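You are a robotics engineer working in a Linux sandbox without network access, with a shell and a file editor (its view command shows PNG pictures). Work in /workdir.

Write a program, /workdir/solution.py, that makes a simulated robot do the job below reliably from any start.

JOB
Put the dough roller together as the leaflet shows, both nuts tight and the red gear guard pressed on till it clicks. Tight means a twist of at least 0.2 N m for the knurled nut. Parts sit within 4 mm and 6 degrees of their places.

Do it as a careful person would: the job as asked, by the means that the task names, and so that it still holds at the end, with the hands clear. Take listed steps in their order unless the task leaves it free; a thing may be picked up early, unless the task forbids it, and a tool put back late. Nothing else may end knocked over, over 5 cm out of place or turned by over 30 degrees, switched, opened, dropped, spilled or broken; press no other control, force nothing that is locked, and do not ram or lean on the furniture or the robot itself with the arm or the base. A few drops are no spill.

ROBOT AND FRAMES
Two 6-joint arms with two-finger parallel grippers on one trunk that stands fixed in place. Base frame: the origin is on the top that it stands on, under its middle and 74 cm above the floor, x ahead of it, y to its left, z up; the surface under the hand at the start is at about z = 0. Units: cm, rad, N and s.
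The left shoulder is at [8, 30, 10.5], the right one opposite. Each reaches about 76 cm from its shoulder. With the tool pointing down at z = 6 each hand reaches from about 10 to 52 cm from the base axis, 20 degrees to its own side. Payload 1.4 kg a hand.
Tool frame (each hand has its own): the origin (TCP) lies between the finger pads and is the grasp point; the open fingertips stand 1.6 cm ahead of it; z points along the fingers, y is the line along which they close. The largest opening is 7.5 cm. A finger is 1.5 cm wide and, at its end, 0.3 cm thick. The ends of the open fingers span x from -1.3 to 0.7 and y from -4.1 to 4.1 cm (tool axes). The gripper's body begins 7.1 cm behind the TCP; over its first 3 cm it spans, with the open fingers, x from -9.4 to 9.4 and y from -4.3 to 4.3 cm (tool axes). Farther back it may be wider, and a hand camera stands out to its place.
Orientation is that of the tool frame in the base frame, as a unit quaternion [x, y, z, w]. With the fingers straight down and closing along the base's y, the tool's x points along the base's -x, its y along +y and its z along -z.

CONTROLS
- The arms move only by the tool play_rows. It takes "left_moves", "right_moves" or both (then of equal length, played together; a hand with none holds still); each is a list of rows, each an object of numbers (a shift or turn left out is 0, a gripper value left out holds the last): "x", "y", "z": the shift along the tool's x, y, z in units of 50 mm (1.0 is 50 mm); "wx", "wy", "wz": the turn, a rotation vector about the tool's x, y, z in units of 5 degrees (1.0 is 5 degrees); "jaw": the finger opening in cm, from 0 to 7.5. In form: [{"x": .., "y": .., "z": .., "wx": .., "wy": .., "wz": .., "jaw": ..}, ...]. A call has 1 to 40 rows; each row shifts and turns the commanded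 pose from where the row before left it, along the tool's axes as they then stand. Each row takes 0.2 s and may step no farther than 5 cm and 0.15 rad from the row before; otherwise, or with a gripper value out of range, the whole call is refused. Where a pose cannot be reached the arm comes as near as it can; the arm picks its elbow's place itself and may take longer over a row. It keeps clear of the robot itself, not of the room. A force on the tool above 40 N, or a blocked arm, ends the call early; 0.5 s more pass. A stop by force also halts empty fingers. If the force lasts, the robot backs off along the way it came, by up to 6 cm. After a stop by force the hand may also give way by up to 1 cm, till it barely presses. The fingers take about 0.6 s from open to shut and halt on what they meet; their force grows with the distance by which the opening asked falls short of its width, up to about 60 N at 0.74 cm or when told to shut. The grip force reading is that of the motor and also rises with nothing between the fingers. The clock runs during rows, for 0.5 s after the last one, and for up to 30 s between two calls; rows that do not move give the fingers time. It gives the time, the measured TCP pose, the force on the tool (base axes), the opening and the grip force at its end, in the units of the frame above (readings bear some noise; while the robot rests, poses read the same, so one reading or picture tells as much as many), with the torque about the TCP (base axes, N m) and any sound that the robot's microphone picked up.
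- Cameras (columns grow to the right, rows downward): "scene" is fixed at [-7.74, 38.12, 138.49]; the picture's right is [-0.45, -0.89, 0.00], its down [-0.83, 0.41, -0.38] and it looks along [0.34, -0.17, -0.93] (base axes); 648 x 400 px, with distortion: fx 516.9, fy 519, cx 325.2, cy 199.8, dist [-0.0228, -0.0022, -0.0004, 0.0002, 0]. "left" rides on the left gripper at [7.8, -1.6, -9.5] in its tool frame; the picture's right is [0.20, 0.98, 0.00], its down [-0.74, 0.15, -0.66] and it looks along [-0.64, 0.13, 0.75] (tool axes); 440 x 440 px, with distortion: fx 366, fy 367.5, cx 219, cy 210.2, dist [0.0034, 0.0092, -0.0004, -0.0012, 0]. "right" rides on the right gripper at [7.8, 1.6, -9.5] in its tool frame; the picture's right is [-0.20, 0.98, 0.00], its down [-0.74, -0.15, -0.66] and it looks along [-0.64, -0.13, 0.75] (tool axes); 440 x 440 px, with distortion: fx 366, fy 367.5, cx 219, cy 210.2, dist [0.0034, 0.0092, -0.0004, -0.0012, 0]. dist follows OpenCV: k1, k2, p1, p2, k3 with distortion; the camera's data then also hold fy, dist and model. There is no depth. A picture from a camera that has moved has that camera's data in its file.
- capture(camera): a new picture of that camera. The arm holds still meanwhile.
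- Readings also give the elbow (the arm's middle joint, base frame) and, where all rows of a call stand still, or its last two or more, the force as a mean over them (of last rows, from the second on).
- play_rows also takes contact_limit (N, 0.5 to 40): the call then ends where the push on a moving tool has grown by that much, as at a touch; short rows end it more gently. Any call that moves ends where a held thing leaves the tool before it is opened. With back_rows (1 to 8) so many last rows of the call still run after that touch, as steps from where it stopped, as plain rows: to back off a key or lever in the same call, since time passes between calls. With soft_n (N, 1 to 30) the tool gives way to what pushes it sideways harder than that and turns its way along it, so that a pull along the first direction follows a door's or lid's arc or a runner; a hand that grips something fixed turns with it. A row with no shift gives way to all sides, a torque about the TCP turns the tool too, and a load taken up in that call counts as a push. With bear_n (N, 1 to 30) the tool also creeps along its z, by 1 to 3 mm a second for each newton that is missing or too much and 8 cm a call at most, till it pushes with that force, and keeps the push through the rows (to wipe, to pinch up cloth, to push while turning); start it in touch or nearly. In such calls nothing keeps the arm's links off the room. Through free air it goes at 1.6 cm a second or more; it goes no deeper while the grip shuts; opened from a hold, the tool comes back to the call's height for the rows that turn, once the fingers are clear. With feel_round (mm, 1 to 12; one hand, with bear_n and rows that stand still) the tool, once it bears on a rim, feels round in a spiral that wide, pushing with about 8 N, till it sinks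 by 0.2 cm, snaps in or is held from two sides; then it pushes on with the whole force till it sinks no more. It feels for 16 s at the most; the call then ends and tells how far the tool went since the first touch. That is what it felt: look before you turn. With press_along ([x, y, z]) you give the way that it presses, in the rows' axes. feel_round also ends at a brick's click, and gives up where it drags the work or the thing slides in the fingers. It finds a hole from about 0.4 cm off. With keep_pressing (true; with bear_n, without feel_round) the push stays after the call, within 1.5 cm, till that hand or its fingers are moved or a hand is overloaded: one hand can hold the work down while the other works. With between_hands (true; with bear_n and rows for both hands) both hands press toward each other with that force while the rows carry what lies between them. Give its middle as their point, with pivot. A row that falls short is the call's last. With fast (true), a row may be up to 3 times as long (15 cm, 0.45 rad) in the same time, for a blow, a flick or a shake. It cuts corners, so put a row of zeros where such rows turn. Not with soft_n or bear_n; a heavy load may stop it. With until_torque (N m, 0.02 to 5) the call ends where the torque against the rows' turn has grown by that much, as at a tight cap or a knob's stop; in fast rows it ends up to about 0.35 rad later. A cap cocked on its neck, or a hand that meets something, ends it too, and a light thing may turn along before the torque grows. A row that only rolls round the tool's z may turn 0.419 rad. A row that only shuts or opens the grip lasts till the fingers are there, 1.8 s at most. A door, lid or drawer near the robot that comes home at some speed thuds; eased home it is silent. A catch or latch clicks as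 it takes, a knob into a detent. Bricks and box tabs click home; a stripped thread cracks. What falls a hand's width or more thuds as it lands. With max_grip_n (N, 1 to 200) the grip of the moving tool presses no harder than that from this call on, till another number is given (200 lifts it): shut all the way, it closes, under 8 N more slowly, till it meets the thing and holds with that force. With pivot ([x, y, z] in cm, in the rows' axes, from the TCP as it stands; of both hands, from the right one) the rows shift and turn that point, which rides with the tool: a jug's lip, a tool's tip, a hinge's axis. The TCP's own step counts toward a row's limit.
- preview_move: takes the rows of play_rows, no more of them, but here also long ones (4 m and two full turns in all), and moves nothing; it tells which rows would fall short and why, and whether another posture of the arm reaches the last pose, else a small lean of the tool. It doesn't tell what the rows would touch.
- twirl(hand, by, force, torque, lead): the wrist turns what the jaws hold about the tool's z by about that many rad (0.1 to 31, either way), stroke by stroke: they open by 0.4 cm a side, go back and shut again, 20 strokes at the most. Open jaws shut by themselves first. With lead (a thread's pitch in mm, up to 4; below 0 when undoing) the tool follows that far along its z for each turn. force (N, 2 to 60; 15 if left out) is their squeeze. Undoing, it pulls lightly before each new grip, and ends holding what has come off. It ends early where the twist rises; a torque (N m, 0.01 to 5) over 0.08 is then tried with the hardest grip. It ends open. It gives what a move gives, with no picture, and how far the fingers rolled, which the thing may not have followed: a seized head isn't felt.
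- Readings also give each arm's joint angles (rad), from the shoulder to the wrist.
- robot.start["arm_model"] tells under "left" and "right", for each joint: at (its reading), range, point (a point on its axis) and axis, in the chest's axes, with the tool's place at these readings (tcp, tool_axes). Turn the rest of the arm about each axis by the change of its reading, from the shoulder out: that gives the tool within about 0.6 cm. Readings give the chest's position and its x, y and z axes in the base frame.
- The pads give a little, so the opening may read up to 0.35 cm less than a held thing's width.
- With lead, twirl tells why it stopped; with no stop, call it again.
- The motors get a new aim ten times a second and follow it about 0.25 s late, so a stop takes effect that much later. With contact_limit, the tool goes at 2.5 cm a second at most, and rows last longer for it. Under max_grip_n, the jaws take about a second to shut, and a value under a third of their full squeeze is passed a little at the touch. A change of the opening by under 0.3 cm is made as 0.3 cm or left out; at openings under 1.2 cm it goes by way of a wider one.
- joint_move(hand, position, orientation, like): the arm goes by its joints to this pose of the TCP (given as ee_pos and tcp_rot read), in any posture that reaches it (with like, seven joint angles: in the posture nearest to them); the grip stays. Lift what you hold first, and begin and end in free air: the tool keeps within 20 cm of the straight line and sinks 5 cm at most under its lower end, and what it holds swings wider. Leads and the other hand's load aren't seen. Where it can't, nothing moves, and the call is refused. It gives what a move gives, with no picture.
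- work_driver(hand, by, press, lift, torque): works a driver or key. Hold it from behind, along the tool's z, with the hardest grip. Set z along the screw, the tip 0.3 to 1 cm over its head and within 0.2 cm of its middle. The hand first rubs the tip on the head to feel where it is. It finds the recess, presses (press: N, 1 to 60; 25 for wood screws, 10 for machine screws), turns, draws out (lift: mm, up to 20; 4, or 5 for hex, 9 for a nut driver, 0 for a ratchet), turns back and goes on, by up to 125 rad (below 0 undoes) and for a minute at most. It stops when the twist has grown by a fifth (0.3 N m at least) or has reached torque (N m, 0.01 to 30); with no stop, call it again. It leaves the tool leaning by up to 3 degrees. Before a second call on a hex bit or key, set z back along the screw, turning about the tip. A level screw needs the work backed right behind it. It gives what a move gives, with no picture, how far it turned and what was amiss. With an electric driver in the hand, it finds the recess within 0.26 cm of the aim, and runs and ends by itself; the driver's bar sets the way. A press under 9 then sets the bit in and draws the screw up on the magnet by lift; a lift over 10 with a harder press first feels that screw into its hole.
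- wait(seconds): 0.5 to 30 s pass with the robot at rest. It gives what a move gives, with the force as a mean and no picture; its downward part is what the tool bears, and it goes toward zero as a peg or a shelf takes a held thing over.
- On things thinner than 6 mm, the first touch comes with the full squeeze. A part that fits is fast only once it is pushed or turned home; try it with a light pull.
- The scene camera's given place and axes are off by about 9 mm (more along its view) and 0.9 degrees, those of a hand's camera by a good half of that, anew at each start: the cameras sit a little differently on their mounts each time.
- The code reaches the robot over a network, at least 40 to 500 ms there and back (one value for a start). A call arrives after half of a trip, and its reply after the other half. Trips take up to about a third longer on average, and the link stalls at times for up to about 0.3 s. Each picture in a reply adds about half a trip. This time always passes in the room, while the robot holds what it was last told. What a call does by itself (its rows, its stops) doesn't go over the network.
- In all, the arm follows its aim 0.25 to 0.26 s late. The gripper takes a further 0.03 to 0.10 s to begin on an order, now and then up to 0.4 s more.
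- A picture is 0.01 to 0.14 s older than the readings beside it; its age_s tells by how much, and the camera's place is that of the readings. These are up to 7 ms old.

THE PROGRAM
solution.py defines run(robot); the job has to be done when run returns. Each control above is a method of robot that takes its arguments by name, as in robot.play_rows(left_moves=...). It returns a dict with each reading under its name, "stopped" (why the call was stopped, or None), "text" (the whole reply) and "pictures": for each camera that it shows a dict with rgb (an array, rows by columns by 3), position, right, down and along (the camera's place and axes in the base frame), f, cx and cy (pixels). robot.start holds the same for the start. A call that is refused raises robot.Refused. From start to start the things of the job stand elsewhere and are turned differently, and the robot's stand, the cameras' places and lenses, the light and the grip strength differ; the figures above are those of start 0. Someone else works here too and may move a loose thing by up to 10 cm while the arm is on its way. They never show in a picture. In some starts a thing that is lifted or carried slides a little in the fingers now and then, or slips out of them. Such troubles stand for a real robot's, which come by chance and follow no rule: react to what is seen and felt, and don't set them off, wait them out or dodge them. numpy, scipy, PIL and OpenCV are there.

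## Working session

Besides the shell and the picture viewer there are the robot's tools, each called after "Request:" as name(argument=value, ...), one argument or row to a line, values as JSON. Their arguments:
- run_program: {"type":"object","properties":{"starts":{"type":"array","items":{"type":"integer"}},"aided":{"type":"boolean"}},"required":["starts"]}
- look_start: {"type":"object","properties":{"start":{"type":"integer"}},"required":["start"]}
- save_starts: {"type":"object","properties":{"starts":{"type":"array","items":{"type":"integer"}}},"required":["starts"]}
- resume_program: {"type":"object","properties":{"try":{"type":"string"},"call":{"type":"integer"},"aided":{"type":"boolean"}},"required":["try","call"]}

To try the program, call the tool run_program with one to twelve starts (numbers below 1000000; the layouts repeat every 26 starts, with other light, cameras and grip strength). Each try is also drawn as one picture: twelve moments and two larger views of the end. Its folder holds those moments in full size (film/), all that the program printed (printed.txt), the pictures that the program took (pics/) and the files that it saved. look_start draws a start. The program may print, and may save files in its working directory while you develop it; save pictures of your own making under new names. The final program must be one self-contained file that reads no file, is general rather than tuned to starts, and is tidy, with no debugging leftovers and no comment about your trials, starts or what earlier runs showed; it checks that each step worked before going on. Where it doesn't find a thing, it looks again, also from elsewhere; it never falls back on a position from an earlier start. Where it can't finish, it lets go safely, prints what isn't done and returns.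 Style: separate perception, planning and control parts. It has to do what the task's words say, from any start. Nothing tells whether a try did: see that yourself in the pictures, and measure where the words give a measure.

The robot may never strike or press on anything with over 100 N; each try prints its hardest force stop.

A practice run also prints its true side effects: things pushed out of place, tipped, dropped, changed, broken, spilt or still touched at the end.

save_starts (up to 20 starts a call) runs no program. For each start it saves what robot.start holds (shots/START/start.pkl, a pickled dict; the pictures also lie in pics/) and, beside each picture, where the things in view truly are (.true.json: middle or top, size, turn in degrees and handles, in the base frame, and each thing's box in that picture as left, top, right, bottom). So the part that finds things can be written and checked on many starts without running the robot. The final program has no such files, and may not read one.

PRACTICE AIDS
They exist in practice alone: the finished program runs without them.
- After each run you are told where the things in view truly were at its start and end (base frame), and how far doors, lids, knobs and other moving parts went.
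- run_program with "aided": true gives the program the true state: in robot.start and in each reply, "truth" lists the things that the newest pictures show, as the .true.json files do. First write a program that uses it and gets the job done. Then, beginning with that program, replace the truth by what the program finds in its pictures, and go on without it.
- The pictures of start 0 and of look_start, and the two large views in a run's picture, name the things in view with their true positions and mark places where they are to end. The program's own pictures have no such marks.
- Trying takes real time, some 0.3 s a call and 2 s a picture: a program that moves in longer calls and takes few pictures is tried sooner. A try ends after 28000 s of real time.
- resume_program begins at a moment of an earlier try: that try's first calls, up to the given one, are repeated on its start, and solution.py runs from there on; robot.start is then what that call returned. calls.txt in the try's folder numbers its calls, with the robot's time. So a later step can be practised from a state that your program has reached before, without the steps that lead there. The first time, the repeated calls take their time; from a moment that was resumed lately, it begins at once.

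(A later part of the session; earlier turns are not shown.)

```bash
cd /workdir; cat src/i_grips.py
```

```text
# ======================================================================================
# Planning: grips, and stops on the table where no single grip will do
# ======================================================================================

APPROACH = 3.2
TIGHT_GAP, EASY_GAP = 0.8, 1.8


def backed_off(T, distance=APPROACH):
    """The tool drawn back upward, along the faces of the fingers."""
    return shifted(T, distance * unit(UP - T[2, 1] * T[:3, 1]))


def opened(width, gap):
    return min(FULL_OPENING, width + gap)


@functools.lru_cache(20)
def turning_grips(kind):
    """Those of a kind's turning grips in which it stays clear of the palm and the camera."""
    return [grip for grip in kind.turning if all(
        kind.shape.depth(apply(grip.pose, hand_skin(side, round(opened(grip.width, EASY_GAP), 1), 0.9))).min() > 0.3 for side in SIDES)]


@dataclass(eq=False)
class Hop:
    """One carry of a thing, toward a step's seat or to it: the thing's pose before and after, as the grip takes it,
    and the cost of all the carries that it needs."""
    thing: Thing
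    step: Step
    side: str
    grip: Grip
    start: np.ndarray
    goal: np.ndarray
    final: bool
    cost: float


class GripPlanner:
    """Finds the cheapest chain of carries that brings a thing to a step's seat. The places of a chain are where the
    thing is, its seat, and stops on the table. Each has a pose in which the thing is taken and one in which it is left;
    they differ where it is left aslant, to settle by itself."""

    START, SEAT = 0, 1
    TAKE, LEAVE = 0, 1
    HOP_COST, DEAD_END = 2.5, 100.0

    def __init__(self, world, thing, step, dislike=lambda side, grip: 0, must_stop=False):
        self.world, self.thing, self.step, self.kind = world, thing, step, thing.kind
        to_come = world.due_before(self.kind)
        self.must_stop = must_stop or bool(to_come)
        self.upright = self.kind.is_upright(thing.pose)
        self.grips = [(side, grip) for side in SIDES for grip in self.kind.grips + ([] if self.upright else turning_grips(self.kind))]
        self.grips += [(side, Grip(inv(hold.pose), hold.width, 0.0)) for side, hold in world.holds.items() if hold and hold.thing is thing]
        self.dislike = np.array([self.HOP_COST + grip.cost + dislike(side, grip) for side, grip in self.grips])
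        self.now = self.surroundings()
        self.later = self.surroundings(to_come=to_come) if to_come else self.now
        self.twins, self.checked = np.array(self.kind.twins), set()
        self.seat_way = [world.frame.pose[:3, :3] @ shift for shift in step.way]
        self.places = np.array([[thing.pose] * 2, [world.frame.pose @ step.seat] * 2])
        self.costs = np.full((2, 2, len(self.grips), len(self.twins)), np.inf)
        self.costs[self.SEAT, self.LEAVE] = self.reach_costs(self.places[1:, 0], self.seat_way)[0]
        if world.is_held(thing):
            self.costs[self.START, self.TAKE, -1, 0] = 0
            self.checked.add((self.START, self.TAKE, len(self.grips) - 1, 0))
        else:
            self.costs[self.START, self.TAKE] = self.reach_costs(self.places[:1, 0], [APPROACH * UP], min(0, thing.lowest))[0]

    def surroundings(self, without=(), to_come=()):
        return {side: Surroundings(self.world, side, [self.thing, *without], True, to_come) for side in SIDES}

    def reach_costs(self, poses, way, floor=0.0):
        """For each of the thing's poses, each grip and each twin, how awkward it is for the arm; infinite if impossible."""
        tools = poses[:, None, None] @ (self.twins[None] @ np.array([grip.pose for _, grip in self.grips])[:, None])
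        costs = np.full(tools.shape[:3], np.inf)
        for side in SIDES:
            out = np.linalg.norm(tools[..., :2, 3] - shoulder(side)[:2], axis=-1)
            likely = np.array([name == side for name, _ in self.grips])[:, None] & (tools[..., 2, 2] < 0.1) & (out < 72)
            T = tools[likely]
            low = [(T[:, 2, :3] @ points.T).min(-1) + T[:, 2, 3] - floor for points in (hand_outline(side), fingers(3.0).corners)]
            likely[likely] = (low[0] > 0.3) & (low[1] > -0.3)
            T = tools[likely]
            postures = np.array([postures_near(self.world, side, T, SLIGHT_LEAN / 2)]
                                + [postures_near(self.world, side, pose(shift) @ T) for shift in way])
            room, stretched = leeway(postures).min(0), np.maximum(0, 40 * DEG - postures[0, :, 2]) / (20 * DEG)
            cost = np.interp(room, (0.02, 0.07, 0.2), (2.5, 0.6, 0)) + 2 * T[:, 2, 1] ** 2 + stretched ** 2
            costs[likely] = np.where(room > LEAST_LEEWAY, cost + (np.maximum(0, np.abs(out[likely] - 30) - 10) / 20) ** 2, np.inf)
        return costs

    def room(self, around, place, action, index, twin):
        """How much room the hand has to spare when it takes or leaves the thing at a place, and the cost of its being little."""
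        side, grip = self.grips[index]
        T = self.places[place, action] @ self.twins[twin] @ grip.pose
        tools = [T, backed_off(T, APPROACH / 2), backed_off(T)]
        if place == self.SEAT:
            tools = [T] + [shifted(T, share * shift) for shift in self.seat_way for share in (0.5, 1)]
        postures, opening = postures_near(self.world, side, np.array(tools)), opened(grip.width, TIGHT_GAP)
        own = around[side].own_gaps(postures, opening).min() if leeway(postures).min() > 0 else -np.inf
        if own < -0.9:
            return own, np.inf
        room = around[side].thing_gaps(postures, opening, 0.35, loaded=False, floor=-np.inf).min() - (0.08 if place == self.SEAT else 0.15)
        cost = 4 * max(0, 1.2 - own, 1.2 - 3 * own)
        if place == self.SEAT:
            return min(own, room), np.inf if room < -0.2 else cost + (6 - 20 * room) * (room < 0)
        return min(own, room), np.inf if room < 0 else cost + 4 * max(0, 0.4 - room)

    def room_to_take(self, around, enough):
        """The most room that any grip has where the thing lies, up to what is enough."""
        best, costs = -np.inf, self.costs[self.START, self.TAKE] + self.dislike[:, None]
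        for flat in np.argsort(costs, None)[:np.isfinite(costs).sum()]:
            best = max(best, self.room(around, self.START, self.TAKE, *np.unravel_index(flat, costs.shape))[0])
            if best >= enough:
                return enough
        return best

    def add_stops(self, count):
        """Adds free places on the table at which the thing can be put down and gripped anew."""
        random, shape, spots = np.random.default_rng(len(self.places)), self.kind.shape, self.world.spots
        rests = self.kind.rests[:1] if self.upright else self.kind.rests[:1] * 3 + self.kind.rests
        slants = [np.eye(3)] + ([] if self.upright or shape.radius > 5 else [turn(s * 15 * DEG) for turn in (rot_x, rot_y) for s in BOTH])
        pairs = np.array([[rest] + lying(shape, slant @ rest[:3, :3]) for rest in rests for slant in slants])
        off_robot = np.min([np.linalg.norm((spots - foot)[:, :2], axis=1) for foot in (*map(shoulder, SIDES), 0)], 0)
        spots = spots[(depth_within(self.world.outline, spots) > shape.radius + 5) & (off_robot > shape.radius + 14)]
        stops = np.array([flat_pose(*spot[:2], random.uniform(-np.pi, np.pi)) @ pairs[random.integers(len(pairs))]
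                          for spot in spots[random.integers(len(spots), size=4 * count)]])
        stops = stops[self.later['left'].space.gaps(placed(part_skin(self.kind, 1.5), stops[:, 0])) >= 2.5][:count]
        if len(stops):
            take = self.reach_costs(stops[:, self.TAKE], [APPROACH * UP])
            leave = self.reach_costs(stops[:, self.LEAVE], [APPROACH * UP]) if len(slants) > 1 else take
            way = sum(np.linalg.norm(stops[:, 0, :2, 3] - end[:2, 3], axis=1) for end in self.places[:2, 0]) / 100
            self.places = np.vstack([self.places, stops])
            self.costs = np.vstack([self.costs, np.stack([take, leave + way[:, None, None]], 1)])

    def cheapest(self, costs):
        """The cheapest chain, clear or not, as its cost and its carries (grip, from place, to place). One that does
        not get to the seat costs DEAD_END more."""
        take, leave = costs[:, self.TAKE] + self.dislike, costs[:, self.LEAVE]
        onward = [self.DEAD_END * (np.arange(len(take)) != self.SEAT)]
        for _ in range(3):
            onward.append(np.minimum(onward[-1], (take + (leave + onward[-1][:, None]).min(0)).min(1)))
        place, total, chain = self.START, None, []
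        for ahead in onward[::-1]:
            options = take[place] + leave + ahead[:, None]
            if self.must_stop and not chain:
                options[self.SEAT] = np.inf
            to, index = np.unravel_index(options.argmin(), options.shape)
            chain.append((index, place, to))
            place, total = to, total or options.min()
            if to == self.SEAT or total >= self.DEAD_END:
                break
        return total, chain

    def first_hop(self):
        """The first carry of the cheapest chain for which the hand has room throughout."""
        least = self.costs.min(-1)
        while True:
            total, chain = self.cheapest(least)
            if not np.isfinite(total):
                return None
            uses = [(place, action, index, self.costs[place, action, index].argmin())
                    for index, *places in chain for action, place in enumerate(places)]
            for use in uses:
                extra = 0 if use in self.checked else self.room(self.now if use[0] == self.START else self.later, *use)[1]
                self.checked.add(use)
                if extra:
                    self.costs[use] += extra
                    least[use[:3]] = self.costs[use[:3]].min()
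                    break
            else:
                start, goal = (self.places[place, action] @ self.twins[twin] for place, action, _, twin in uses[:2])
                return Hop(self.thing, self.step, *self.grips[uses[0][2]], start, goal, uses[1][0] == self.SEAT, total)


def best_hop(planners):
    """The best first carry that any of the planners finds, looking for stops on the table only if they are needed."""
    for count, good_enough in ((0, 2 * GripPlanner.HOP_COST + 0.8), (200, 12.0), (600, np.inf)):
        for planner in planners if count else ():
            planner.add_stops(count)
        hop = min(filter(None, (planner.first_hop() for planner in planners)), key=lambda hop: hop.cost, default=None)
        if hop and hop.cost < good_enough:
            break
    return hop


def about_to_be_shut_in(world):
    """A loose part that can be gripped now, but hardly once the parts that come before it are on the frame."""
    for thing in world.loose():
        if np.linalg.norm(thing.middle - world.frame.middle) < 30 and world.due_before(thing.kind):
            planner = GripPlanner(world, thing, world.open_steps(thing.kind)[0])
            later = planner.room_to_take(planner.later, 0.4)
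            if later < 0.4 and planner.room_to_take(planner.now, 0.6) > max(0, later + 0.1):
                return thing
    return None


def crowding(world, thing):
    """A loose part that leaves the hand no room to grip the thing."""
    planner = GripPlanner(world, thing, world.open_steps(thing.kind)[0])
    near = [other for other in world.loose() if other is not thing and np.linalg.norm(other.middle - thing.middle) < 20]
    near.sort(key=lambda other: np.linalg.norm(other.middle - thing.middle))
    return next((other for other in near if planner.room_to_take(planner.surroundings([other]), 0.1) > 0), None)


def has_room(world, side, T, without=()):
    """Whether the hand, as far open as it now is, can be at the tool pose T."""
    gap = Surroundings(world, side, without, alone=True).space.gaps(apply(T, hand_skin(side, round(world.openings[side], 1), 0.35)))
    return gap > -0.3 and leeway(postures_near(world, side, T[None], 2 * SLIGHT_LEAN))[0] > 0


def widest_opening(world, side, thing, T, width):
    """How far the fingers may be open on their way down to the tool pose T."""
    postures = postures_near(world, side, np.array([T, backed_off(T, APPROACH / 2)]))
    around = Surroundings(world, side, [thing], alone=True)
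    for gap in (EASY_GAP, (EASY_GAP + TIGHT_GAP) / 2):
        if leeway(postures).min() > 0 and around.gaps(postures, opened(width, gap), 0.35, floor=-1).min() > 0.3 \
                and around.own_gaps(postures, opened(width, gap)).min() > 1:
            return opened(width, gap)
    return opened(width, TIGHT_GAP)


def lifted_gaps(thing, others, heights):
    """How far a thing stays from others when it is lifted by each of the heights."""
    poses = [shifted(thing.pose, UP * height) for height in heights]
    return Space([other.bulk for other in others if other is not thing]).gaps(placed(part_skin(thing.kind, 0.5), poses))


def lying_on(world, thing):
    """A loose part that would come along or fall if the thing were lifted."""
    return next((other for other in world.loose() if lifted_gaps(thing, [other], np.arange(0.7, 4, 0.3)).min() < -0.12), None)


def lift_to_clear(world, thing):
    """How far a thing has to be lifted straight up to be free of the frame and all else."""
    heights = np.arange(APPROACH - 0.3, 10)
    return heights[(lifted_gaps(thing, world.things, heights) > 0.35).argmax()]


def circling(world, side, nut, T, place):
    """The tool's poses round a nut's axis, clockwise from T, and at which of them the arm can be."""
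    tools = np.array([turned(T, place, a) for a in np.arange(60) * -6 * DEG])
    postures = world.calibration.posture(side, tools)
    fine = leeway(postures) > 0.05
    if fine.any():
        around = Surroundings(world, side, [nut], alone=True)
        opening = opened(NUT_WIDTH, TIGHT_GAP)
        fine[fine] = (around.gaps(postures[fine], opening, 0.5, loaded=False) > 0.15) & (around.own_gaps(postures[fine], opening) > 0.8)
    return tools, fine


def longest_stroke(world, side, nut):
    """The tool's poses, counted from the nut's place, for the longest clockwise stroke that a grip allows."""
    best, best_score, place = [], -np.inf, nut.pose[:3, 3]
    for grip in NUT.grips:
        tools, fine = circling(world, side, nut, pose(place) @ grip.pose, place)
        for first in np.flatnonzero(fine & ~np.roll(fine, 1)):
            count = np.roll(fine, -first).argmin()
            if count - 2 * grip.cost > best_score:
                best, best_score = pose(-place) @ np.roll(tools, -first, 0)[:count], count - 2 * grip.cost
    return best
```

```bash
cd /workdir; cat src/g_sight.py
```

```text
# ======================================================================================
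# Perception: keeping what is known up to date
# ======================================================================================

def size_rank(thing):
    return next(rank for rank, group in enumerate(BY_SIZE) if thing.kind in group)


class Overview:
    """The table as the fixed camera has shown it. Where an arm is in the way, an earlier picture fills in."""

    def __init__(self, world, shot):
        self.world, self.picture, self.refuted = world, Picture(shot), []
        self.tint, self.known = np.zeros(self.picture.rgb.shape, np.float32), np.zeros(self.picture.veil.shape, bool)
        self.register()
        self.add(shot)

    def robot_solids(self):
        world = self.world
        arms = [arm_solids(side, world.postures[side] + world.calibration.errors[side][:6], world.openings[side]) for side in SIDES]
        return sum(arms + [hold.thing.bulk for hold in world.holds.values() if hold], MAST)

    def register(self):
        """Corrects the camera's given pose by where the robot's feet show."""
        picture, given = self.picture, inv(self.picture.pose)
        fitter = EdgeFitter(picture, FEET)
        picture.veil = picture.silhouette(self.robot_solids(), given)
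        T = fitter.slide(given, 22)
        picture.veil = picture.silhouette(self.robot_solids(), T)
        trust = carried(firmness(0.6, 0.6, 0.9, 0.01, 0.01, 0.01), given)
        picture.pose = inv(fitter.refine(T, given, trust, (3, 2, 1.4, 1, 0.8)).pose)

    def add(self, shot):
        picture = Picture(shot)
        picture.pose = self.picture.pose
        picture.veil = picture.silhouette(self.robot_solids() + COLUMNS + FEET.solids, inv(picture.pose), 4)
        fresh = picture.veil == 0
        self.tint[fresh], self.known[fresh] = tints_of(picture)[fresh], True
        self.world.outline = table_outline(picture, self.tint, self.known)
        grid = np.array([(x, y, 0) for x in range(-4, 72, 2) for y in range(-90, 91, 2)], float)
        out = np.min([np.linalg.norm(grid[:, :2] - shoulder(side)[:2], axis=1) for side in SIDES], 0)
        self.world.spots = grid[(out > 8) & (out < 62) & (depth_within(self.world.outline, grid) > 1)]

    def forget(self, thing):
        """Drops what the pictures showed of a thing, as it is about to be elsewhere."""
        self.known[self.picture.silhouette(thing.bulk, inv(self.picture.pose), 4) > 0] = False

    def shows(self, places):
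        """Which places on the table have been seen, with nothing in front of them."""
        self.picture.veil = self.picture.silhouette([solid for thing in self.world.things if thing.kind is not LEAFLET
                                                     for solid in thing.bulk], inv(self.picture.pose), 2) | ~self.known
        return self.picture.shows(self.picture.project(places))

    def take_stock(self):
        """Strikes off the things that the pictures no longer bear out, and searches for the missing ones."""
        world = self.world
        finder = Finder(self.picture, self.tint, self.known, world.outline)
        for thing in world.seated.values():
            finder.claim(thing)
        for thing in sorted(world.things, key=size_rank):
            if thing not in world.seated.values() and not world.is_held(thing):
                here, near = (finder.match(thing.kind, thing.pose, reach) for reach in (0.8, 3))
                least = max(Finder.GOOD, 0.75 * near.quality) if thing.kind is FRAME or not thing.exact else 0
                if here.seen > 0.5 and here.quality < least:
                    world.lose(thing)
                else:
                    finder.claim(thing)
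        for find in finder.search(world.missing(), world.strayed, self.refuted):
            world.add(find.kind, find.pose)


class Sight:
    """Takes pictures and measures things in them."""

    FOUND, SURE = 0.4, 0.48

    def __init__(self, robot, world, arms):
        self.robot, self.world, self.arms = robot, world, arms
        self.overview = Overview(world, robot.start['pictures']['scene'])
        self.given, self.mounts, self.finger_shots = {}, {}, {side: [] for side in SIDES}
        for side in SIDES:
            picture = Picture(robot.start['pictures'][side])
            self.given[side] = inv(arms.read[side]) @ picture.pose
            self.learn_mount(side, picture)

    def overlook(self):
        self.overview.add(self.robot.capture(camera='scene')['pictures']['scene'])

    def learn_mount(self, side, picture):
        self.finger_shots[side].append(finger_fit(picture, self.given[side], self.world.openings[side]))
        self.mounts[side] = find_mount(self.given[side], self.finger_shots[side])

    def look(self, side):
        picture = Picture(self.robot.capture(camera=side)['pictures'][side])
        self.arms.note(side, picture.pose @ inv(self.given[side]))
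        if not self.world.holds[side] and len(self.finger_shots[side]) < 8 and self.world.openings[side] > 3:
            self.learn_mount(side, picture)
        picture.side = side
        picture.pose = self.world.tool(side) @ self.mounts[side]
        picture.veil = picture.silhouette(fingers(round(self.world.openings[side], 1)).solids, inv(self.mounts[side]), 3)
        picture.veil[385:] = 1
        return picture

    def finder(self, picture):
        small, other = picture.halved(), other_side(picture.side)
        robot = COLUMNS + FEET.solids + MAST + arm_solids(other, self.world.postures[other], self.world.openings[other])
        ahead = [solid for solid in robot if apply(inv(small.pose), solid.corners)[:, 2].min() > 1]
        small.veil |= small.silhouette(ahead, inv(small.pose), 2)
        return Finder(small, tints_of(small), small.veil == 0, self.world.outline)

    def fitter(self, picture, thing):
        """An edge fitter for a thing, which leaves out what other things hide of it."""
        eye, reach = picture.pose[:3, 3], thing.kind.shape.radius
        way, screens = thing.middle - eye, []
        for other in self.world.things:
            along = np.clip((other.middle - eye) @ way / (way @ way), 0, 1)
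            if other is not thing and other.exact and np.linalg.norm(eye + along * way - other.middle) < reach + other.kind.shape.radius:
                screens.append((other.kind.shape, picture.local(other.pose)))
        return EdgeFitter(picture, thing.kind.shape, screens)

    def frame_in(self, picture):
        """Measures the frame and learns from it where the hand is. Returns the frame's pose as this picture has it,
        or as it was known if the picture does not show it well."""
        world, side = self.world, picture.side
        fitter, T = self.fitter(picture, world.frame), picture.local(world.frame.pose)
        for loose in (False, True)[world.calibration.count(side) < 3:]:
            if loose:
                fit = fitter.refine(fitter.slide(T, 70), T, firmness(2, 2, 2, 0.1, 0.1, 0.1), (8, 6, 4, 3, 2, 1.4, 1, 0.8))
            else:
                fit = fitter.refine(T, T, firmness(0.4, 0.4, 0.4, 0.02, 0.02, 0.02))
            if fit.support > self.FOUND and fit.count > 150:
                world.calibration.add(side, world.postures[side], self.mounts[side] @ fit.pose, fit.information)
                world.frame.exact = True
                world.refresh()
                picture.pose = world.tool(side) @ self.mounts[side]
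                return picture.pose @ fit.pose
        return world.frame.pose

    def held_in(self, picture):
        """Checks how the held part sits between the fingers, and follows it if it has slid. Returns whether it was found.
        A plate may show little but its long edges, which hardly tell its distance, so it takes more to believe that it has."""
        hold, mount = self.world.holds[picture.side], self.mounts[picture.side]
        fitter, T = self.fitter(picture, hold.thing), inv(mount) @ hold.pose
        trust = carried(firmness(0.4, 0.05, 0.3, 0.01, 0.1, 0.01), hold.pose)
        weight, gain = (10, 0.12) if hold.thing.kind is PLATE else (1, 0.03)
        best = fitter.refine(T, T, firmness(*[1e-5] * 6), (0.8,))
        for fit, margin in ((fitter.refine(T, T, weight * trust, (3, 2, 1.4, 1, 0.8)), 0.03),
                            (fitter.refine(fitter.slide(T, 40), T, trust, (6, 4, 3, 2, 1.4, 1, 0.8)), gain)):
            if fit.support > max(0.35, best.support + margin):
                best, hold.pose = fit, hold.thing.kind.twin_nearest(mount @ fit.pose, hold.pose)
        self.world.refresh()
        return best.support > 0.3

    def rest_fit(self, picture, thing, T, slant=0.02, reach=0):
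        """The fit, in the base frame, of a thing that lies about at the pose T, give or take a slant. The smaller the
        thing shows, the less its size says about its distance, and the more its expected height counts."""
        fitter, start, shape = self.fitter(picture, thing), picture.local(T), thing.kind.shape
        trust = carried(firmness(1.5, 1.5, 0.4 + 4 * slant, slant, slant, 0.2), pose(R=T[:3, :3]))
        fit = fitter.refine(fitter.slide(start, reach) if reach else start, start, trust, (6, 4, 3, 2, 1.4, 1, 0.8))
        ray = picture.pose[:3, :3] @ apply(fit.pose, shape.middle)
        excess = picture.pose[2, 3] + ray[2] - apply(T, shape.middle)[2]
        doubt = (0.4 * (ray @ ray) / (picture.focal[0] * shape.radius) / (0.25 + slant * shape.radius)) ** 2
        lowest = apply(picture.pose @ fit.pose, shape.corners)[:, 2].min()
        fit.pose = shifted(picture.pose @ fit.pose, -ray / min(ray[2], -5) * min(excess * doubt / (1 + doubt), lowest + 0.7))
        return fit

    def thing_in(self, picture, thing, reaches=(0,), support=FOUND):
        """Measures a thing within so many pixels of where it is thought to be. Returns whether it was found."""
        fit = max((self.rest_fit(picture, thing, thing.pose, reach=reach) for reach in reaches), key=lambda fit: fit.support)
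        if fit.support > support:
            thing.pose, thing.exact = thing.kind.twin_nearest(fit.pose, thing.pose), True
        return fit.support > support

    def is_gone(self, side, thing):
        """Measures a thing that the hand is about to grip. Returns whether the camera shows that it is not there."""
        picture = self.look(side)
        in_view = len(self.fitter(picture, thing).in_view(picture.local(thing.pose))) > 70
        return in_view and not self.thing_in(picture, thing, (0, 14, 40), self.SURE)

    def may_lean(self, thing):
        """Plates are laid out leaning; other parts lean only after they have been moved, and only if something props them."""
        props = Space([other.bulk for other in self.world.things if other is not thing])
        return (thing.kind is PLATE or thing.kind in self.world.strayed) and props.gaps(apply(thing.pose, part_skin(thing.kind, 1.5))) < 1.5

    def facing(self, finder, thing, T):
        """A standing guard has nearly the same edges from the front as from behind, so its paint has to tell which way it
        faces. Returns its pose, and whether the view does tell; if not, it is taken to face as was thought."""
        if thing.kind is not GUARD or not GUARD.is_upright(T):
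            return T, True
        both = [T, T @ HALF_TURN]
        scores = [finder.match(GUARD, each, 0.1).score for each in both]
        if min(scores) < 0.94 * max(scores):
            return both[np.argmax(scores)], True
        return min(both, key=lambda each: distance(each, thing.pose)[1]), False

    def recognise(self, picture, finder, thing):
        """How a loose thing lies, by its paint and its edges (None if it is not to be seen), and whether its facing is plain."""
        kind, found, best = thing.kind, None, 0
        finds = finder.finds_at(kind, finder.picture.project(thing.middle), 2.5, kind.ways if kind in self.world.strayed else kind.usual)
        starts = [turned(find.pose, apply(find.pose, kind.shape.middle), yaw) for find in finds
                  if find.quality > 0.3 and find.score > 0.6 * finds[0].score for yaw in np.arange(0, kind.period(find.pose), np.pi)]
        for start, slant in itertools.product(starts + [thing.pose], (0.02, 0.15)[:1 + self.may_lean(thing)]):
            fit = self.rest_fit(picture, thing, start, slant, 14 * (start is thing.pose))
            paint = finder.match(kind, fit.pose, 0.1)
            merit = fit.support + 0.5 * paint.score / max(finds[0].score, 1) - 0.3 * slant + 0.03 * kind.is_upright(fit.pose)
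            if merit > best and fit.support > (self.FOUND if paint.quality > 0.5 else self.SURE):
                found, best = fit.pose, merit
        return (None, False) if found is None else self.facing(finder, thing, found)

    def recognise_around(self, side, target):
        """Measures what lies close to a loose part, and then recognises the part itself."""
        picture, near = self.look(side), Space([target.bulk])
        finder = self.finder(picture)
        for thing in sorted(self.world.things, key=size_rank):
            if thing is not target and thing.kind is not LEAFLET and near.gaps(apply(thing.pose, part_skin(thing.kind, 1.5))) < Space.FAR:
                if not thing.exact and finder.match(thing.kind, thing.pose, 0).seen > 0.75:
                    T = self.recognise(picture, finder, thing)[0]
                    if T is not None and thing.kind.lie_alike(T, thing.pose):
                        thing.pose, thing.exact = T, True
                if thing.exact:
                    finder.claim(thing)
        return self.recognise(picture, finder, target)

    def search_with(self, side):
        """Searches a hand's view for the missing things. Returns which of the table's spots it showed."""
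        picture, world = self.look(side), self.world
        finder = self.finder(picture)
        for thing in world.things:
            finder.claim(thing)
        finder.picture.veil = np.uint8(finder.scores['known'] == 0)
        for find in finder.search([kind for kind in world.missing() if kind.grips or kind is FRAME], world.missing()):
            if find.seen > 0.4:
                world.add(find.kind, find.pose)
        near = np.linalg.norm(world.spots - picture.pose[:3, 3], axis=1) < 60
        return near & finder.picture.shows(finder.picture.project(world.spots), 15)

    def off_seat(self, side, step, thing, support=FOUND):
        """Looks for a part at a step's seat. Returns its pose in the seat's axes, or None if it is not to be seen there."""
        picture = self.look(side)
        seat = self.frame_in(picture) @ step.seat
        thing.pose = shifted(seat, UP * self.world.slack.get(step, 0))
        return inv(seat) @ thing.pose if self.thing_in(picture, thing, support=support) else None
```

```bash
cd /workdir; cat exp/aid.py; cat dev/lg.sh dev/sec.sh; ls runs | tail -12; for s in 29 30 32; do dev/lg.sh 032_start$s; done
```

```text
# ---------------- dev only ----------------
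import pickle, time, traceback, os, builtins, glob
_LOG=None
def print(*a,**k):
    global _LOG
    _LOG=_LOG or open('log.txt','w',buffering=1); builtins.print(*a,file=_LOG,**k)
np.set_printoptions(precision=2, suppress=True, linewidth=220)
cv2.setNumThreads(1)
class Spy:
    def __init__(s,robot): s.r=robot; s.start=robot.start; s.Refused=robot.Refused; s.n=0; s.loud=False; s.pics=0; s.t=0; s.last=robot.start
    def __getattr__(s,name):
        def f(**k):
            s.n+=1; r=getattr(s.r,name)(**k); s.t=r.get('time',s.t); s.pics+=len(r.get('pictures') or ())
            if name!='capture': s.last=r
            extra={a:v for a,v in r.items() if not a.startswith(('left_','right_','chest','truth','pict','text','time','stopped','taken','stops')) and 'allow' not in a}
            if name!='capture' and (r['stopped'] or extra or s.loud or name!='play_rows' or 'until_torque' in k or 'max_grip_n' in k):
                h='left' if 'left_moves' in k or k.get('hand')=='left' else 'right'
                print(f'  #{s.n} {h[0]}',{a:v for a,v in k.items() if 'moves' not in a},'STOP:'+str(r['stopped']).replace('the force on the tool changed by as much as was asked','touch').replace('stopped in ','').split('; the commanded')[0][:120] if r['stopped'] else '',r[h+'_ee_pos'],'F',r[h+'_contact_force'],'M',r[h+'_wrist_torque'],'o',r[h+'_opening'],str(extra)[:200] if extra else '')
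            return r
        return f
SPY=None
def brief(T): return np.r_[T[:3,3],np.degrees(rotvec(T[:3,:3]))]
def lies(T): return np.r_[T[:3,3],np.degrees([yaw_of(T),tilt_of(T)])].round(1)
def spy_on(cls,name,show,before=None):
    old=getattr(cls,name)
    def new(self,*a,**k):
        if before: before(self,*a)
        out=old(self,*a,**k)
        if show: show(self,out,*a)
        return out
    setattr(cls,name,new)
CPU=collections.Counter()
def timed(owner,name):
    old=getattr(owner,name) if owner else globals()[name]
    def new(*a,**k):
        t=time.process_time()
        try: return old(*a,**k)
        finally: CPU[name]+=time.process_time()-t
    setattr(owner,name,new) if owner else globals().__setitem__(name,new)
for o,n in ((None,'find_path'),(None,'best_hop'),(None,'viewpoint'),(None,'about_to_be_shut_in'),(None,'longest_stroke'),(None,'parking'),(Overview,'add'),(Overview,'take_stock'),(Sight,'look'),(Sight,'frame_in'),(Sight,'held_in'),(Sight,'recognise'),(Sight,'thing_in'),(Calibration,'solve'),(GripPlanner,'__init__')): timed(o,n)
LASTFIT=[None]; FITS=[]
def _fit(f,out,*a): LASTFIT[0]=out; FITS.append((f,out))
spy_on(EdgeFitter,'refine',_fit)
def sup(): return '%.2f/%d'%max((f.support,f.count) for _,f in FITS) if FITS else '-'
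def clear(*a): FITS.clear()
OVER={}
def overlay(pic,items):
    key=id(pic)
    if OVER.get('key')!=key or OVER['n']!=SPY.n: OVER.update(key=key,n=SPY.n,im=cv2.resize((255*(pic.rgb[...,::-1]/255.)**0.8).astype(np.uint8),None,fx=2,fy=2,interpolation=cv2.INTER_CUBIC))
    im=OVER['im']
    for f,T in items:
        i=f.in_view(T)
        if not len(i): continue
        uv,n=f.layout(T,i); d,w=f.offsets(uv,n,1.0)
        for (u,v),ww in zip((uv+.5)*2-.5,w): cv2.circle(im,(int(u*16),int(v*16)),12,(0,255,0) if ww>.4 else (0,0,255),-1,cv2.LINE_AA,4)
    os.makedirs('ov',exist_ok=True); cv2.imwrite(f'ov/{SPY.n}.jpg',im,[1,80])
def ov(s,p,t): overlay(p,[(s.fitter(p,t),p.local(t.pose))])
def show_held(s,out,p):
    h=s.world.holds[p.side]; print(f'  #{SPY.n} held {out} {sup()}',brief(h.pose)); ov(s,p,h.thing)
def show_thing(s,out,p,t,*a): print(f'  #{SPY.n} thing {t.kind.name} {out} {sup()}',lies(t.pose)); ov(s,p,t)
def show_rec(s,out,p,f,t): out,plain=out; print(f'  #{SPY.n} recognise {t.kind.name} {out is not None} {sup()}','' if plain else 'UNFACED',lies(t.pose if out is None else out),'' if out is None or t.kind.lie_alike(out,t.pose) else 'UNLIKE'); overlay(p,[(s.fitter(p,t),p.local(t.pose if out is None else out))])
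def show_frame(s,out,p):
    SUP[0]=sup(); ov(s,p,Thing(FRAME,out) if 0 else s.world.frame)
    if not s.world.holds[p.side]: print(f'  #{SPY.n} frame {p.side[0]} {sup()}',lies(out))
SUP=['']
spy_on(Sight,'held_in',show_held,clear); spy_on(Sight,'thing_in',show_thing,clear); spy_on(Sight,'recognise',show_rec,clear); spy_on(Sight,'frame_in',show_frame,clear)
spy_on(Sight,'off_seat',lambda s,out,*a: print('     off_seat',None if out is None else lies(out) if a[1].kind is NUT else brief(out)))
spy_on(Handler,'misplacement',lambda s,out,side,place: print(f'     off z{place[2,3]:.1f}',out[0],f'{out[1]/DEG:.1f}deg frame {SUP[0]} F',s.arms.forces[side]))
spy_on(Handler,'rejudge_distance',lambda h,out,side,l: out and print('     bias',h.world.holds[side].bias))
spy_on(World,'add',lambda w,out,k,T: print(f'  #{SPY.n} + {k.name}',lies(T)))
spy_on(World,'lose',lambda w,out,t: print(f'  #{SPY.n} - {t.kind.name}',lies(t.pose)))
spy_on(World,'drop',None,lambda w,side: print(f'  #{SPY.n} DROP {w.holds[side].thing.kind.name}',lies(w.holds[side].thing.pose),'in frame',lies(inv(w.frame.pose)@w.holds[side].thing.pose)))
spy_on(Arms,'tap',None,lambda a,side,T,way,depth,stir=0: print(f'  #{SPY.n+1} tap',stir or ''))
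spy_on(Arms,'press_to_click',lambda a,out,side,d: print(f'  #{SPY.n} press {out}',a.read[side][:3,3]-P0[0],a.forces[side]),lambda a,side,d: P0.__setitem__(0,a.read[side][:3,3]))
P0=[0]
spy_on(Job,'carry',None,lambda j,h: print(f'== #{SPY.n} t{SPY.t:.0f} carry {h.thing.kind.name} {h.side} cost {h.cost:.1f} {"final" if h.final else "stop"} from',lies(h.start),'to',lies(h.goal),'grip',brief(h.grip.pose).round(1),h.grip.width))
spy_on(Handler,'tighten',None,lambda h,side,step,stroke: print(f'== #{SPY.n} t{SPY.t:.0f} tighten {side} {len(stroke)}'))
spy_on(Scout,'hunt',None,lambda s,k: print(f'== #{SPY.n} hunt {k.name}'))
spy_on(Job,'free_hands',None,lambda j: print(f'  #{SPY.n} free_hands'))
KINDS=[k for g in BY_SIZE for k in g]; FLAT=[s for g in STAGES for s in g]; STATIC=KINDS+FLAT+[g for k in KINDS for g in k.grips+k.turning]; SID={id(o):i for i,o in enumerate(STATIC)}
CLASSES={n:c for n,c in list(globals().items()) if isinstance(c,type) and n in 'Job World Arms Sight Scout Handler Overview Picture Calibration Thing Hold Hop Fit Grip'.split()}
class Saver(pickle.Pickler):
    def persistent_id(s,o): return 'spy' if isinstance(o,Spy) else SID[id(o)] if id(o) in SID else 'c'+o.__name__ if isinstance(o,type) and CLASSES.get(o.__name__) is o else None
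    def reducer_override(s,o): return (blank,(type(o),),{k:v for k,v in vars(o).items() if k not in('smooth','slope_x','slope_y','grain','edge_maps')}) if type(o).__name__ in CLASSES and not isinstance(o,type) else NotImplemented
import copyreg
def blank(c): return c.__new__(c)
blank=copyreg.__newobj__
class Loader(pickle.Unpickler):
    def persistent_load(s,i): return SPY if i=='spy' else STATIC[i] if isinstance(i,int) else CLASSES[i[1:]]
def save(job,*a):
    os.makedirs('st',exist_ok=True); o=job.sight.overview; t=o.tint; o.tint=t.astype(np.float16)
    with open(f'st/{SPY.n}.pkl','wb') as f: Saver(f).dump(job)
    o.tint=t; print(f'SAVED {SPY.n} t{SPY.t:.0f} cpu {time.process_time():.0f}')
def load(path):
    job=Loader(open(path,'rb')).load(); o=job.sight.overview; o.tint=o.tint.astype(np.float32); return job
spy_on(Job,'advance',None,save)
spy_on(Arms,'settle',lambda a,out,side,T,*l: out>0.35 and print(f'  #{SPY.n} settle miss',a.world.tool(side)[:3,3]-T[:3,3],l,a.forces[side]))
spy_on(Arms,'feel_to',lambda a,out,side,T,*l: out and distance(a.world.tool(side),T)[0]>0.45 and print(f'  #{SPY.n} felt miss',a.world.tool(side)[:3,3]-T[:3,3],a.forces[side]))
class Enough(BaseException): pass
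def _cap(job):
    if SPY.t>2800 or job.setbacks>=CAP_SETBACKS: raise Enough()
CAP_SETBACKS=12
spy_on(Job,'advance',None,_cap)
def traced(name):
    old=getattr(Job,name)
    def new(s,*a):
        try: return old(s,*a)
        except Setback: raise
        except Exception: print(traceback.format_exc()); builtins.print('BUG'); raise
    setattr(Job,name,new)
traced('advance'); traced('free_hands')
def run(robot):
    global SPY
    SPY=Spy(robot)
    try:
        if robot.start['time']>0.5:
            path=open('/workdir/resume.txt').read().strip(); SPY.n=int(path.split('/')[-1][:-4]); job=load(path); job.scout.survey=lambda: None
            job.arms.take(robot.start) if 'left_ee_pos' in robot.start else 0
        else: job=Job(SPY)
        job.run(); save(job)
    except Enough: print('Not done: gave up (dev)'); builtins.print('GAVE UP')
    except Exception: print(traceback.format_exc()); builtins.print('CRASH')
    print('END calls',SPY.n,'pics',SPY.pics,'t',SPY.t,'cpu',round(time.process_time()),{k:round(v) for k,v in CPU.items()})
#!/bin/sh
# lg.sh run_dir [width]: setbacks with the carry before them
grep -a "^==\|Setback\|DROP\|END\|Not done\|assembled\|Traceback\|Error\|  #[0-9]* - " /workdir/runs/$1/log.txt | sed 's/ grip .*//; s/ {.*//; s/  */ /g' | awk '/^==/{h=$0;next}{if(h){print h;h=""};print}' | cut -c1-${2:-130}
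#!/bin/sh
# sec.sh run call [lines]: the log of the carry that begins at that call
awk -v p="^== #$2 " '$0~p{f=1;print;next} f&&/^==/{exit} f' /workdir/runs/$1/log.txt | grep -av "max_grip_n': 200\|SAVED\|free_hands" | sed "s/  */ /g; s/\[ /[/g; s/ \]/]/g; s/ frame 0\.\([0-9]*\)/ fr\1/; s/{'contact_limit': \([0-9]*\)}/lim\1/; s/STOP:row \([0-9]*\) ([a-z ]*):/r\1/" | awk '/ held True/{k=$0; sub(/.*\[/,"",k); if(k==last)next; last=k} {print}' | cut -c1-170 | head -${3:-70}
029_start8
030_start8
031_start8
032_start18
032_start26
032_start29
032_start30
032_start31
032_start32
032_start39
032_start41
032_start54
== #184 t358 carry handwheel roll left cost 3.4 final from [ 44. 66.1 4.4 -82.9 14.8] to [ 29.5 39.2 10.3 -89.1 15. ]
Setback: the handwheel roll does not sit in its place
== #514 t1125 carry plate left cost 2.8 final from [48.3 29.4 0.1 64.4 0.3] to [36.1 39.4 7.6 91.1 0. ]
 #522 DROP plate [48.1 29.2 2.1 63.9 1.5] in frame [ 10.4 18.5 2.1 152.8 1.5]
Setback: the plate slipped out of the fingers
== #552 t1187 carry plate left cost 6.2 final from [ 50.3 9.1 1.2 -148.8 12.1] to [ 22.8 39.1 7.6 -88.9 0. ]
Setback: the plate is not where the hand expects it
== #559 t1207 carry plate left cost 6.1 final from [50.2 9.1 1.4 30.8 12. ] to [22.8 39.1 7.6 91.1 0. ]
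Setback: the plate is not where the hand expects it
== #566 t1228 carry plate left cost 6.8 final from [50.2 9. 1.3 31. 12. ] to [22.8 39.1 7.6 91.1 0. ]
Setback: the plate is not where the hand expects it
== #573 t1248 carry plate left cost 6.8 final from [ 50.2 9.1 1.4 -149.1 12. ] to [ 22.8 39.1 7.6 -88.9 0. ]
Setback: the plate is not where the hand expects it
== #580 t1270 carry plate left cost 7.5 final from [50.2 9.1 1.4 30.9 12. ] to [22.8 39.1 7.6 91.1 0. ]
Setback: the plate is not where the hand expects it
== #587 t1294 carry plate left cost 7.6 final from [ 50.2 9.1 1.4 -149.1 12. ] to [ 22.8 39.1 7.6 -88.9 0. ]
Setback: the plate is not where the hand expects it
== #611 t1347 carry plate left cost 3.4 final from [46. 18.1 0.1 9. 0.7] to [22.8 39.1 7.6 91.1 0. ]
The dough roller is assembled.
END calls 634 pics 215 t 1403.1 cpu 192
== #597 t1228 carry plate left cost 5.8 final from [52.9 -2. 1.2 51.4 3.7] to [ 24.8 33.2 7.6 -173.8 0. ]
Setback: the plate is not where the hand expects it
== #604 t1250 carry plate left cost 6.0 final from [ 52.8 -2. 1.3 -128.8 3.6] to [24.8 33.2 7.6 6.2 0. ]
The dough roller is assembled.
END calls 636 pics 194 t 1305.2 cpu 117
== #17 t47 carry nut left cost 10.2 stop from [ 14.4 29.8 0.7 -126.5 3.2] to [18. 14. 0. 52.8 0. ]
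Setback: the nut is not where the hand expects it
 #23 - nut [ 14.4 29.8 0.7 -126.5 3.2]
== #27 t83 carry nut left cost 12.4 stop from [ 14.5 29.8 0.7 -157.8 3.1] to [ 18. 16. 0. 112.6 0. ]
Setback: the nut is not where the hand expects it
 #33 - nut [ 14.5 29.8 0.7 -157.8 3.1]
== #37 t122 carry nut left cost 13.3 stop from [ 14.4 29.8 0.7 -125.5 3.1] to [ 18. 16. 0. 112.6 0. ]
Setback: the nut is not where the hand expects it
 #43 - nut [ 14.4 29.8 0.7 -125.5 3.1]
== #47 t161 carry nut left cost 14.4 stop from [ 14.5 29.8 0.8 -129.6 3. ] to [18. 16. 0. 52.6 0. ]
Setback: the nut is not where the hand expects it
 #53 - nut [ 14.5 29.8 0.8 -129.6 3. ]
== #107 t309 carry short bearing left cost 8.8 final from [ 14.4 -27.2 0.3 -18.3 0.9] to [39.2 23.7 4.5 -1.7 0. ]
Setback: the left arm does not reach
== #306 t693 carry cap right cost 5.9 final from [ 52.7 0.8 -0.1 -17.5 0.8] to [25. 24.1 11.2 -1.9 0. ]
Setback: the right arm does not reach
== #337 t749 carry cap left cost 3.1 final from [ 29.8 7.7 -0.1 153.1 1.4] to [39.3 23.7 11.2 -1.8 0. ]
 #347 DROP cap [ 34.4 5.8 7.8 174.7 12.7] in frame [ 2.8 -18.1 7.8 176.5 12.7]
Setback: the cap slipped out of the fingers
 #350 - cap [ 34.4 5.8 0.6 174.7 12.7]
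== #537 t1198 carry nut left cost 4.1 final from [ 50.1 29.7 -0. 139.1 0.4] to [ 39.2 21.2 12.4 118.3 0. ]
Setback: the nut does not go in
== #769 t1692 carry plate left cost 2.6 final from [43.4 5.7 0.2 -7.2 0.9] to [ 32.4 30.6 7.6 178.3 0. ]
The dough roller is assembled.
END calls 791 pics 269 t 1731.0 cpu 229
```

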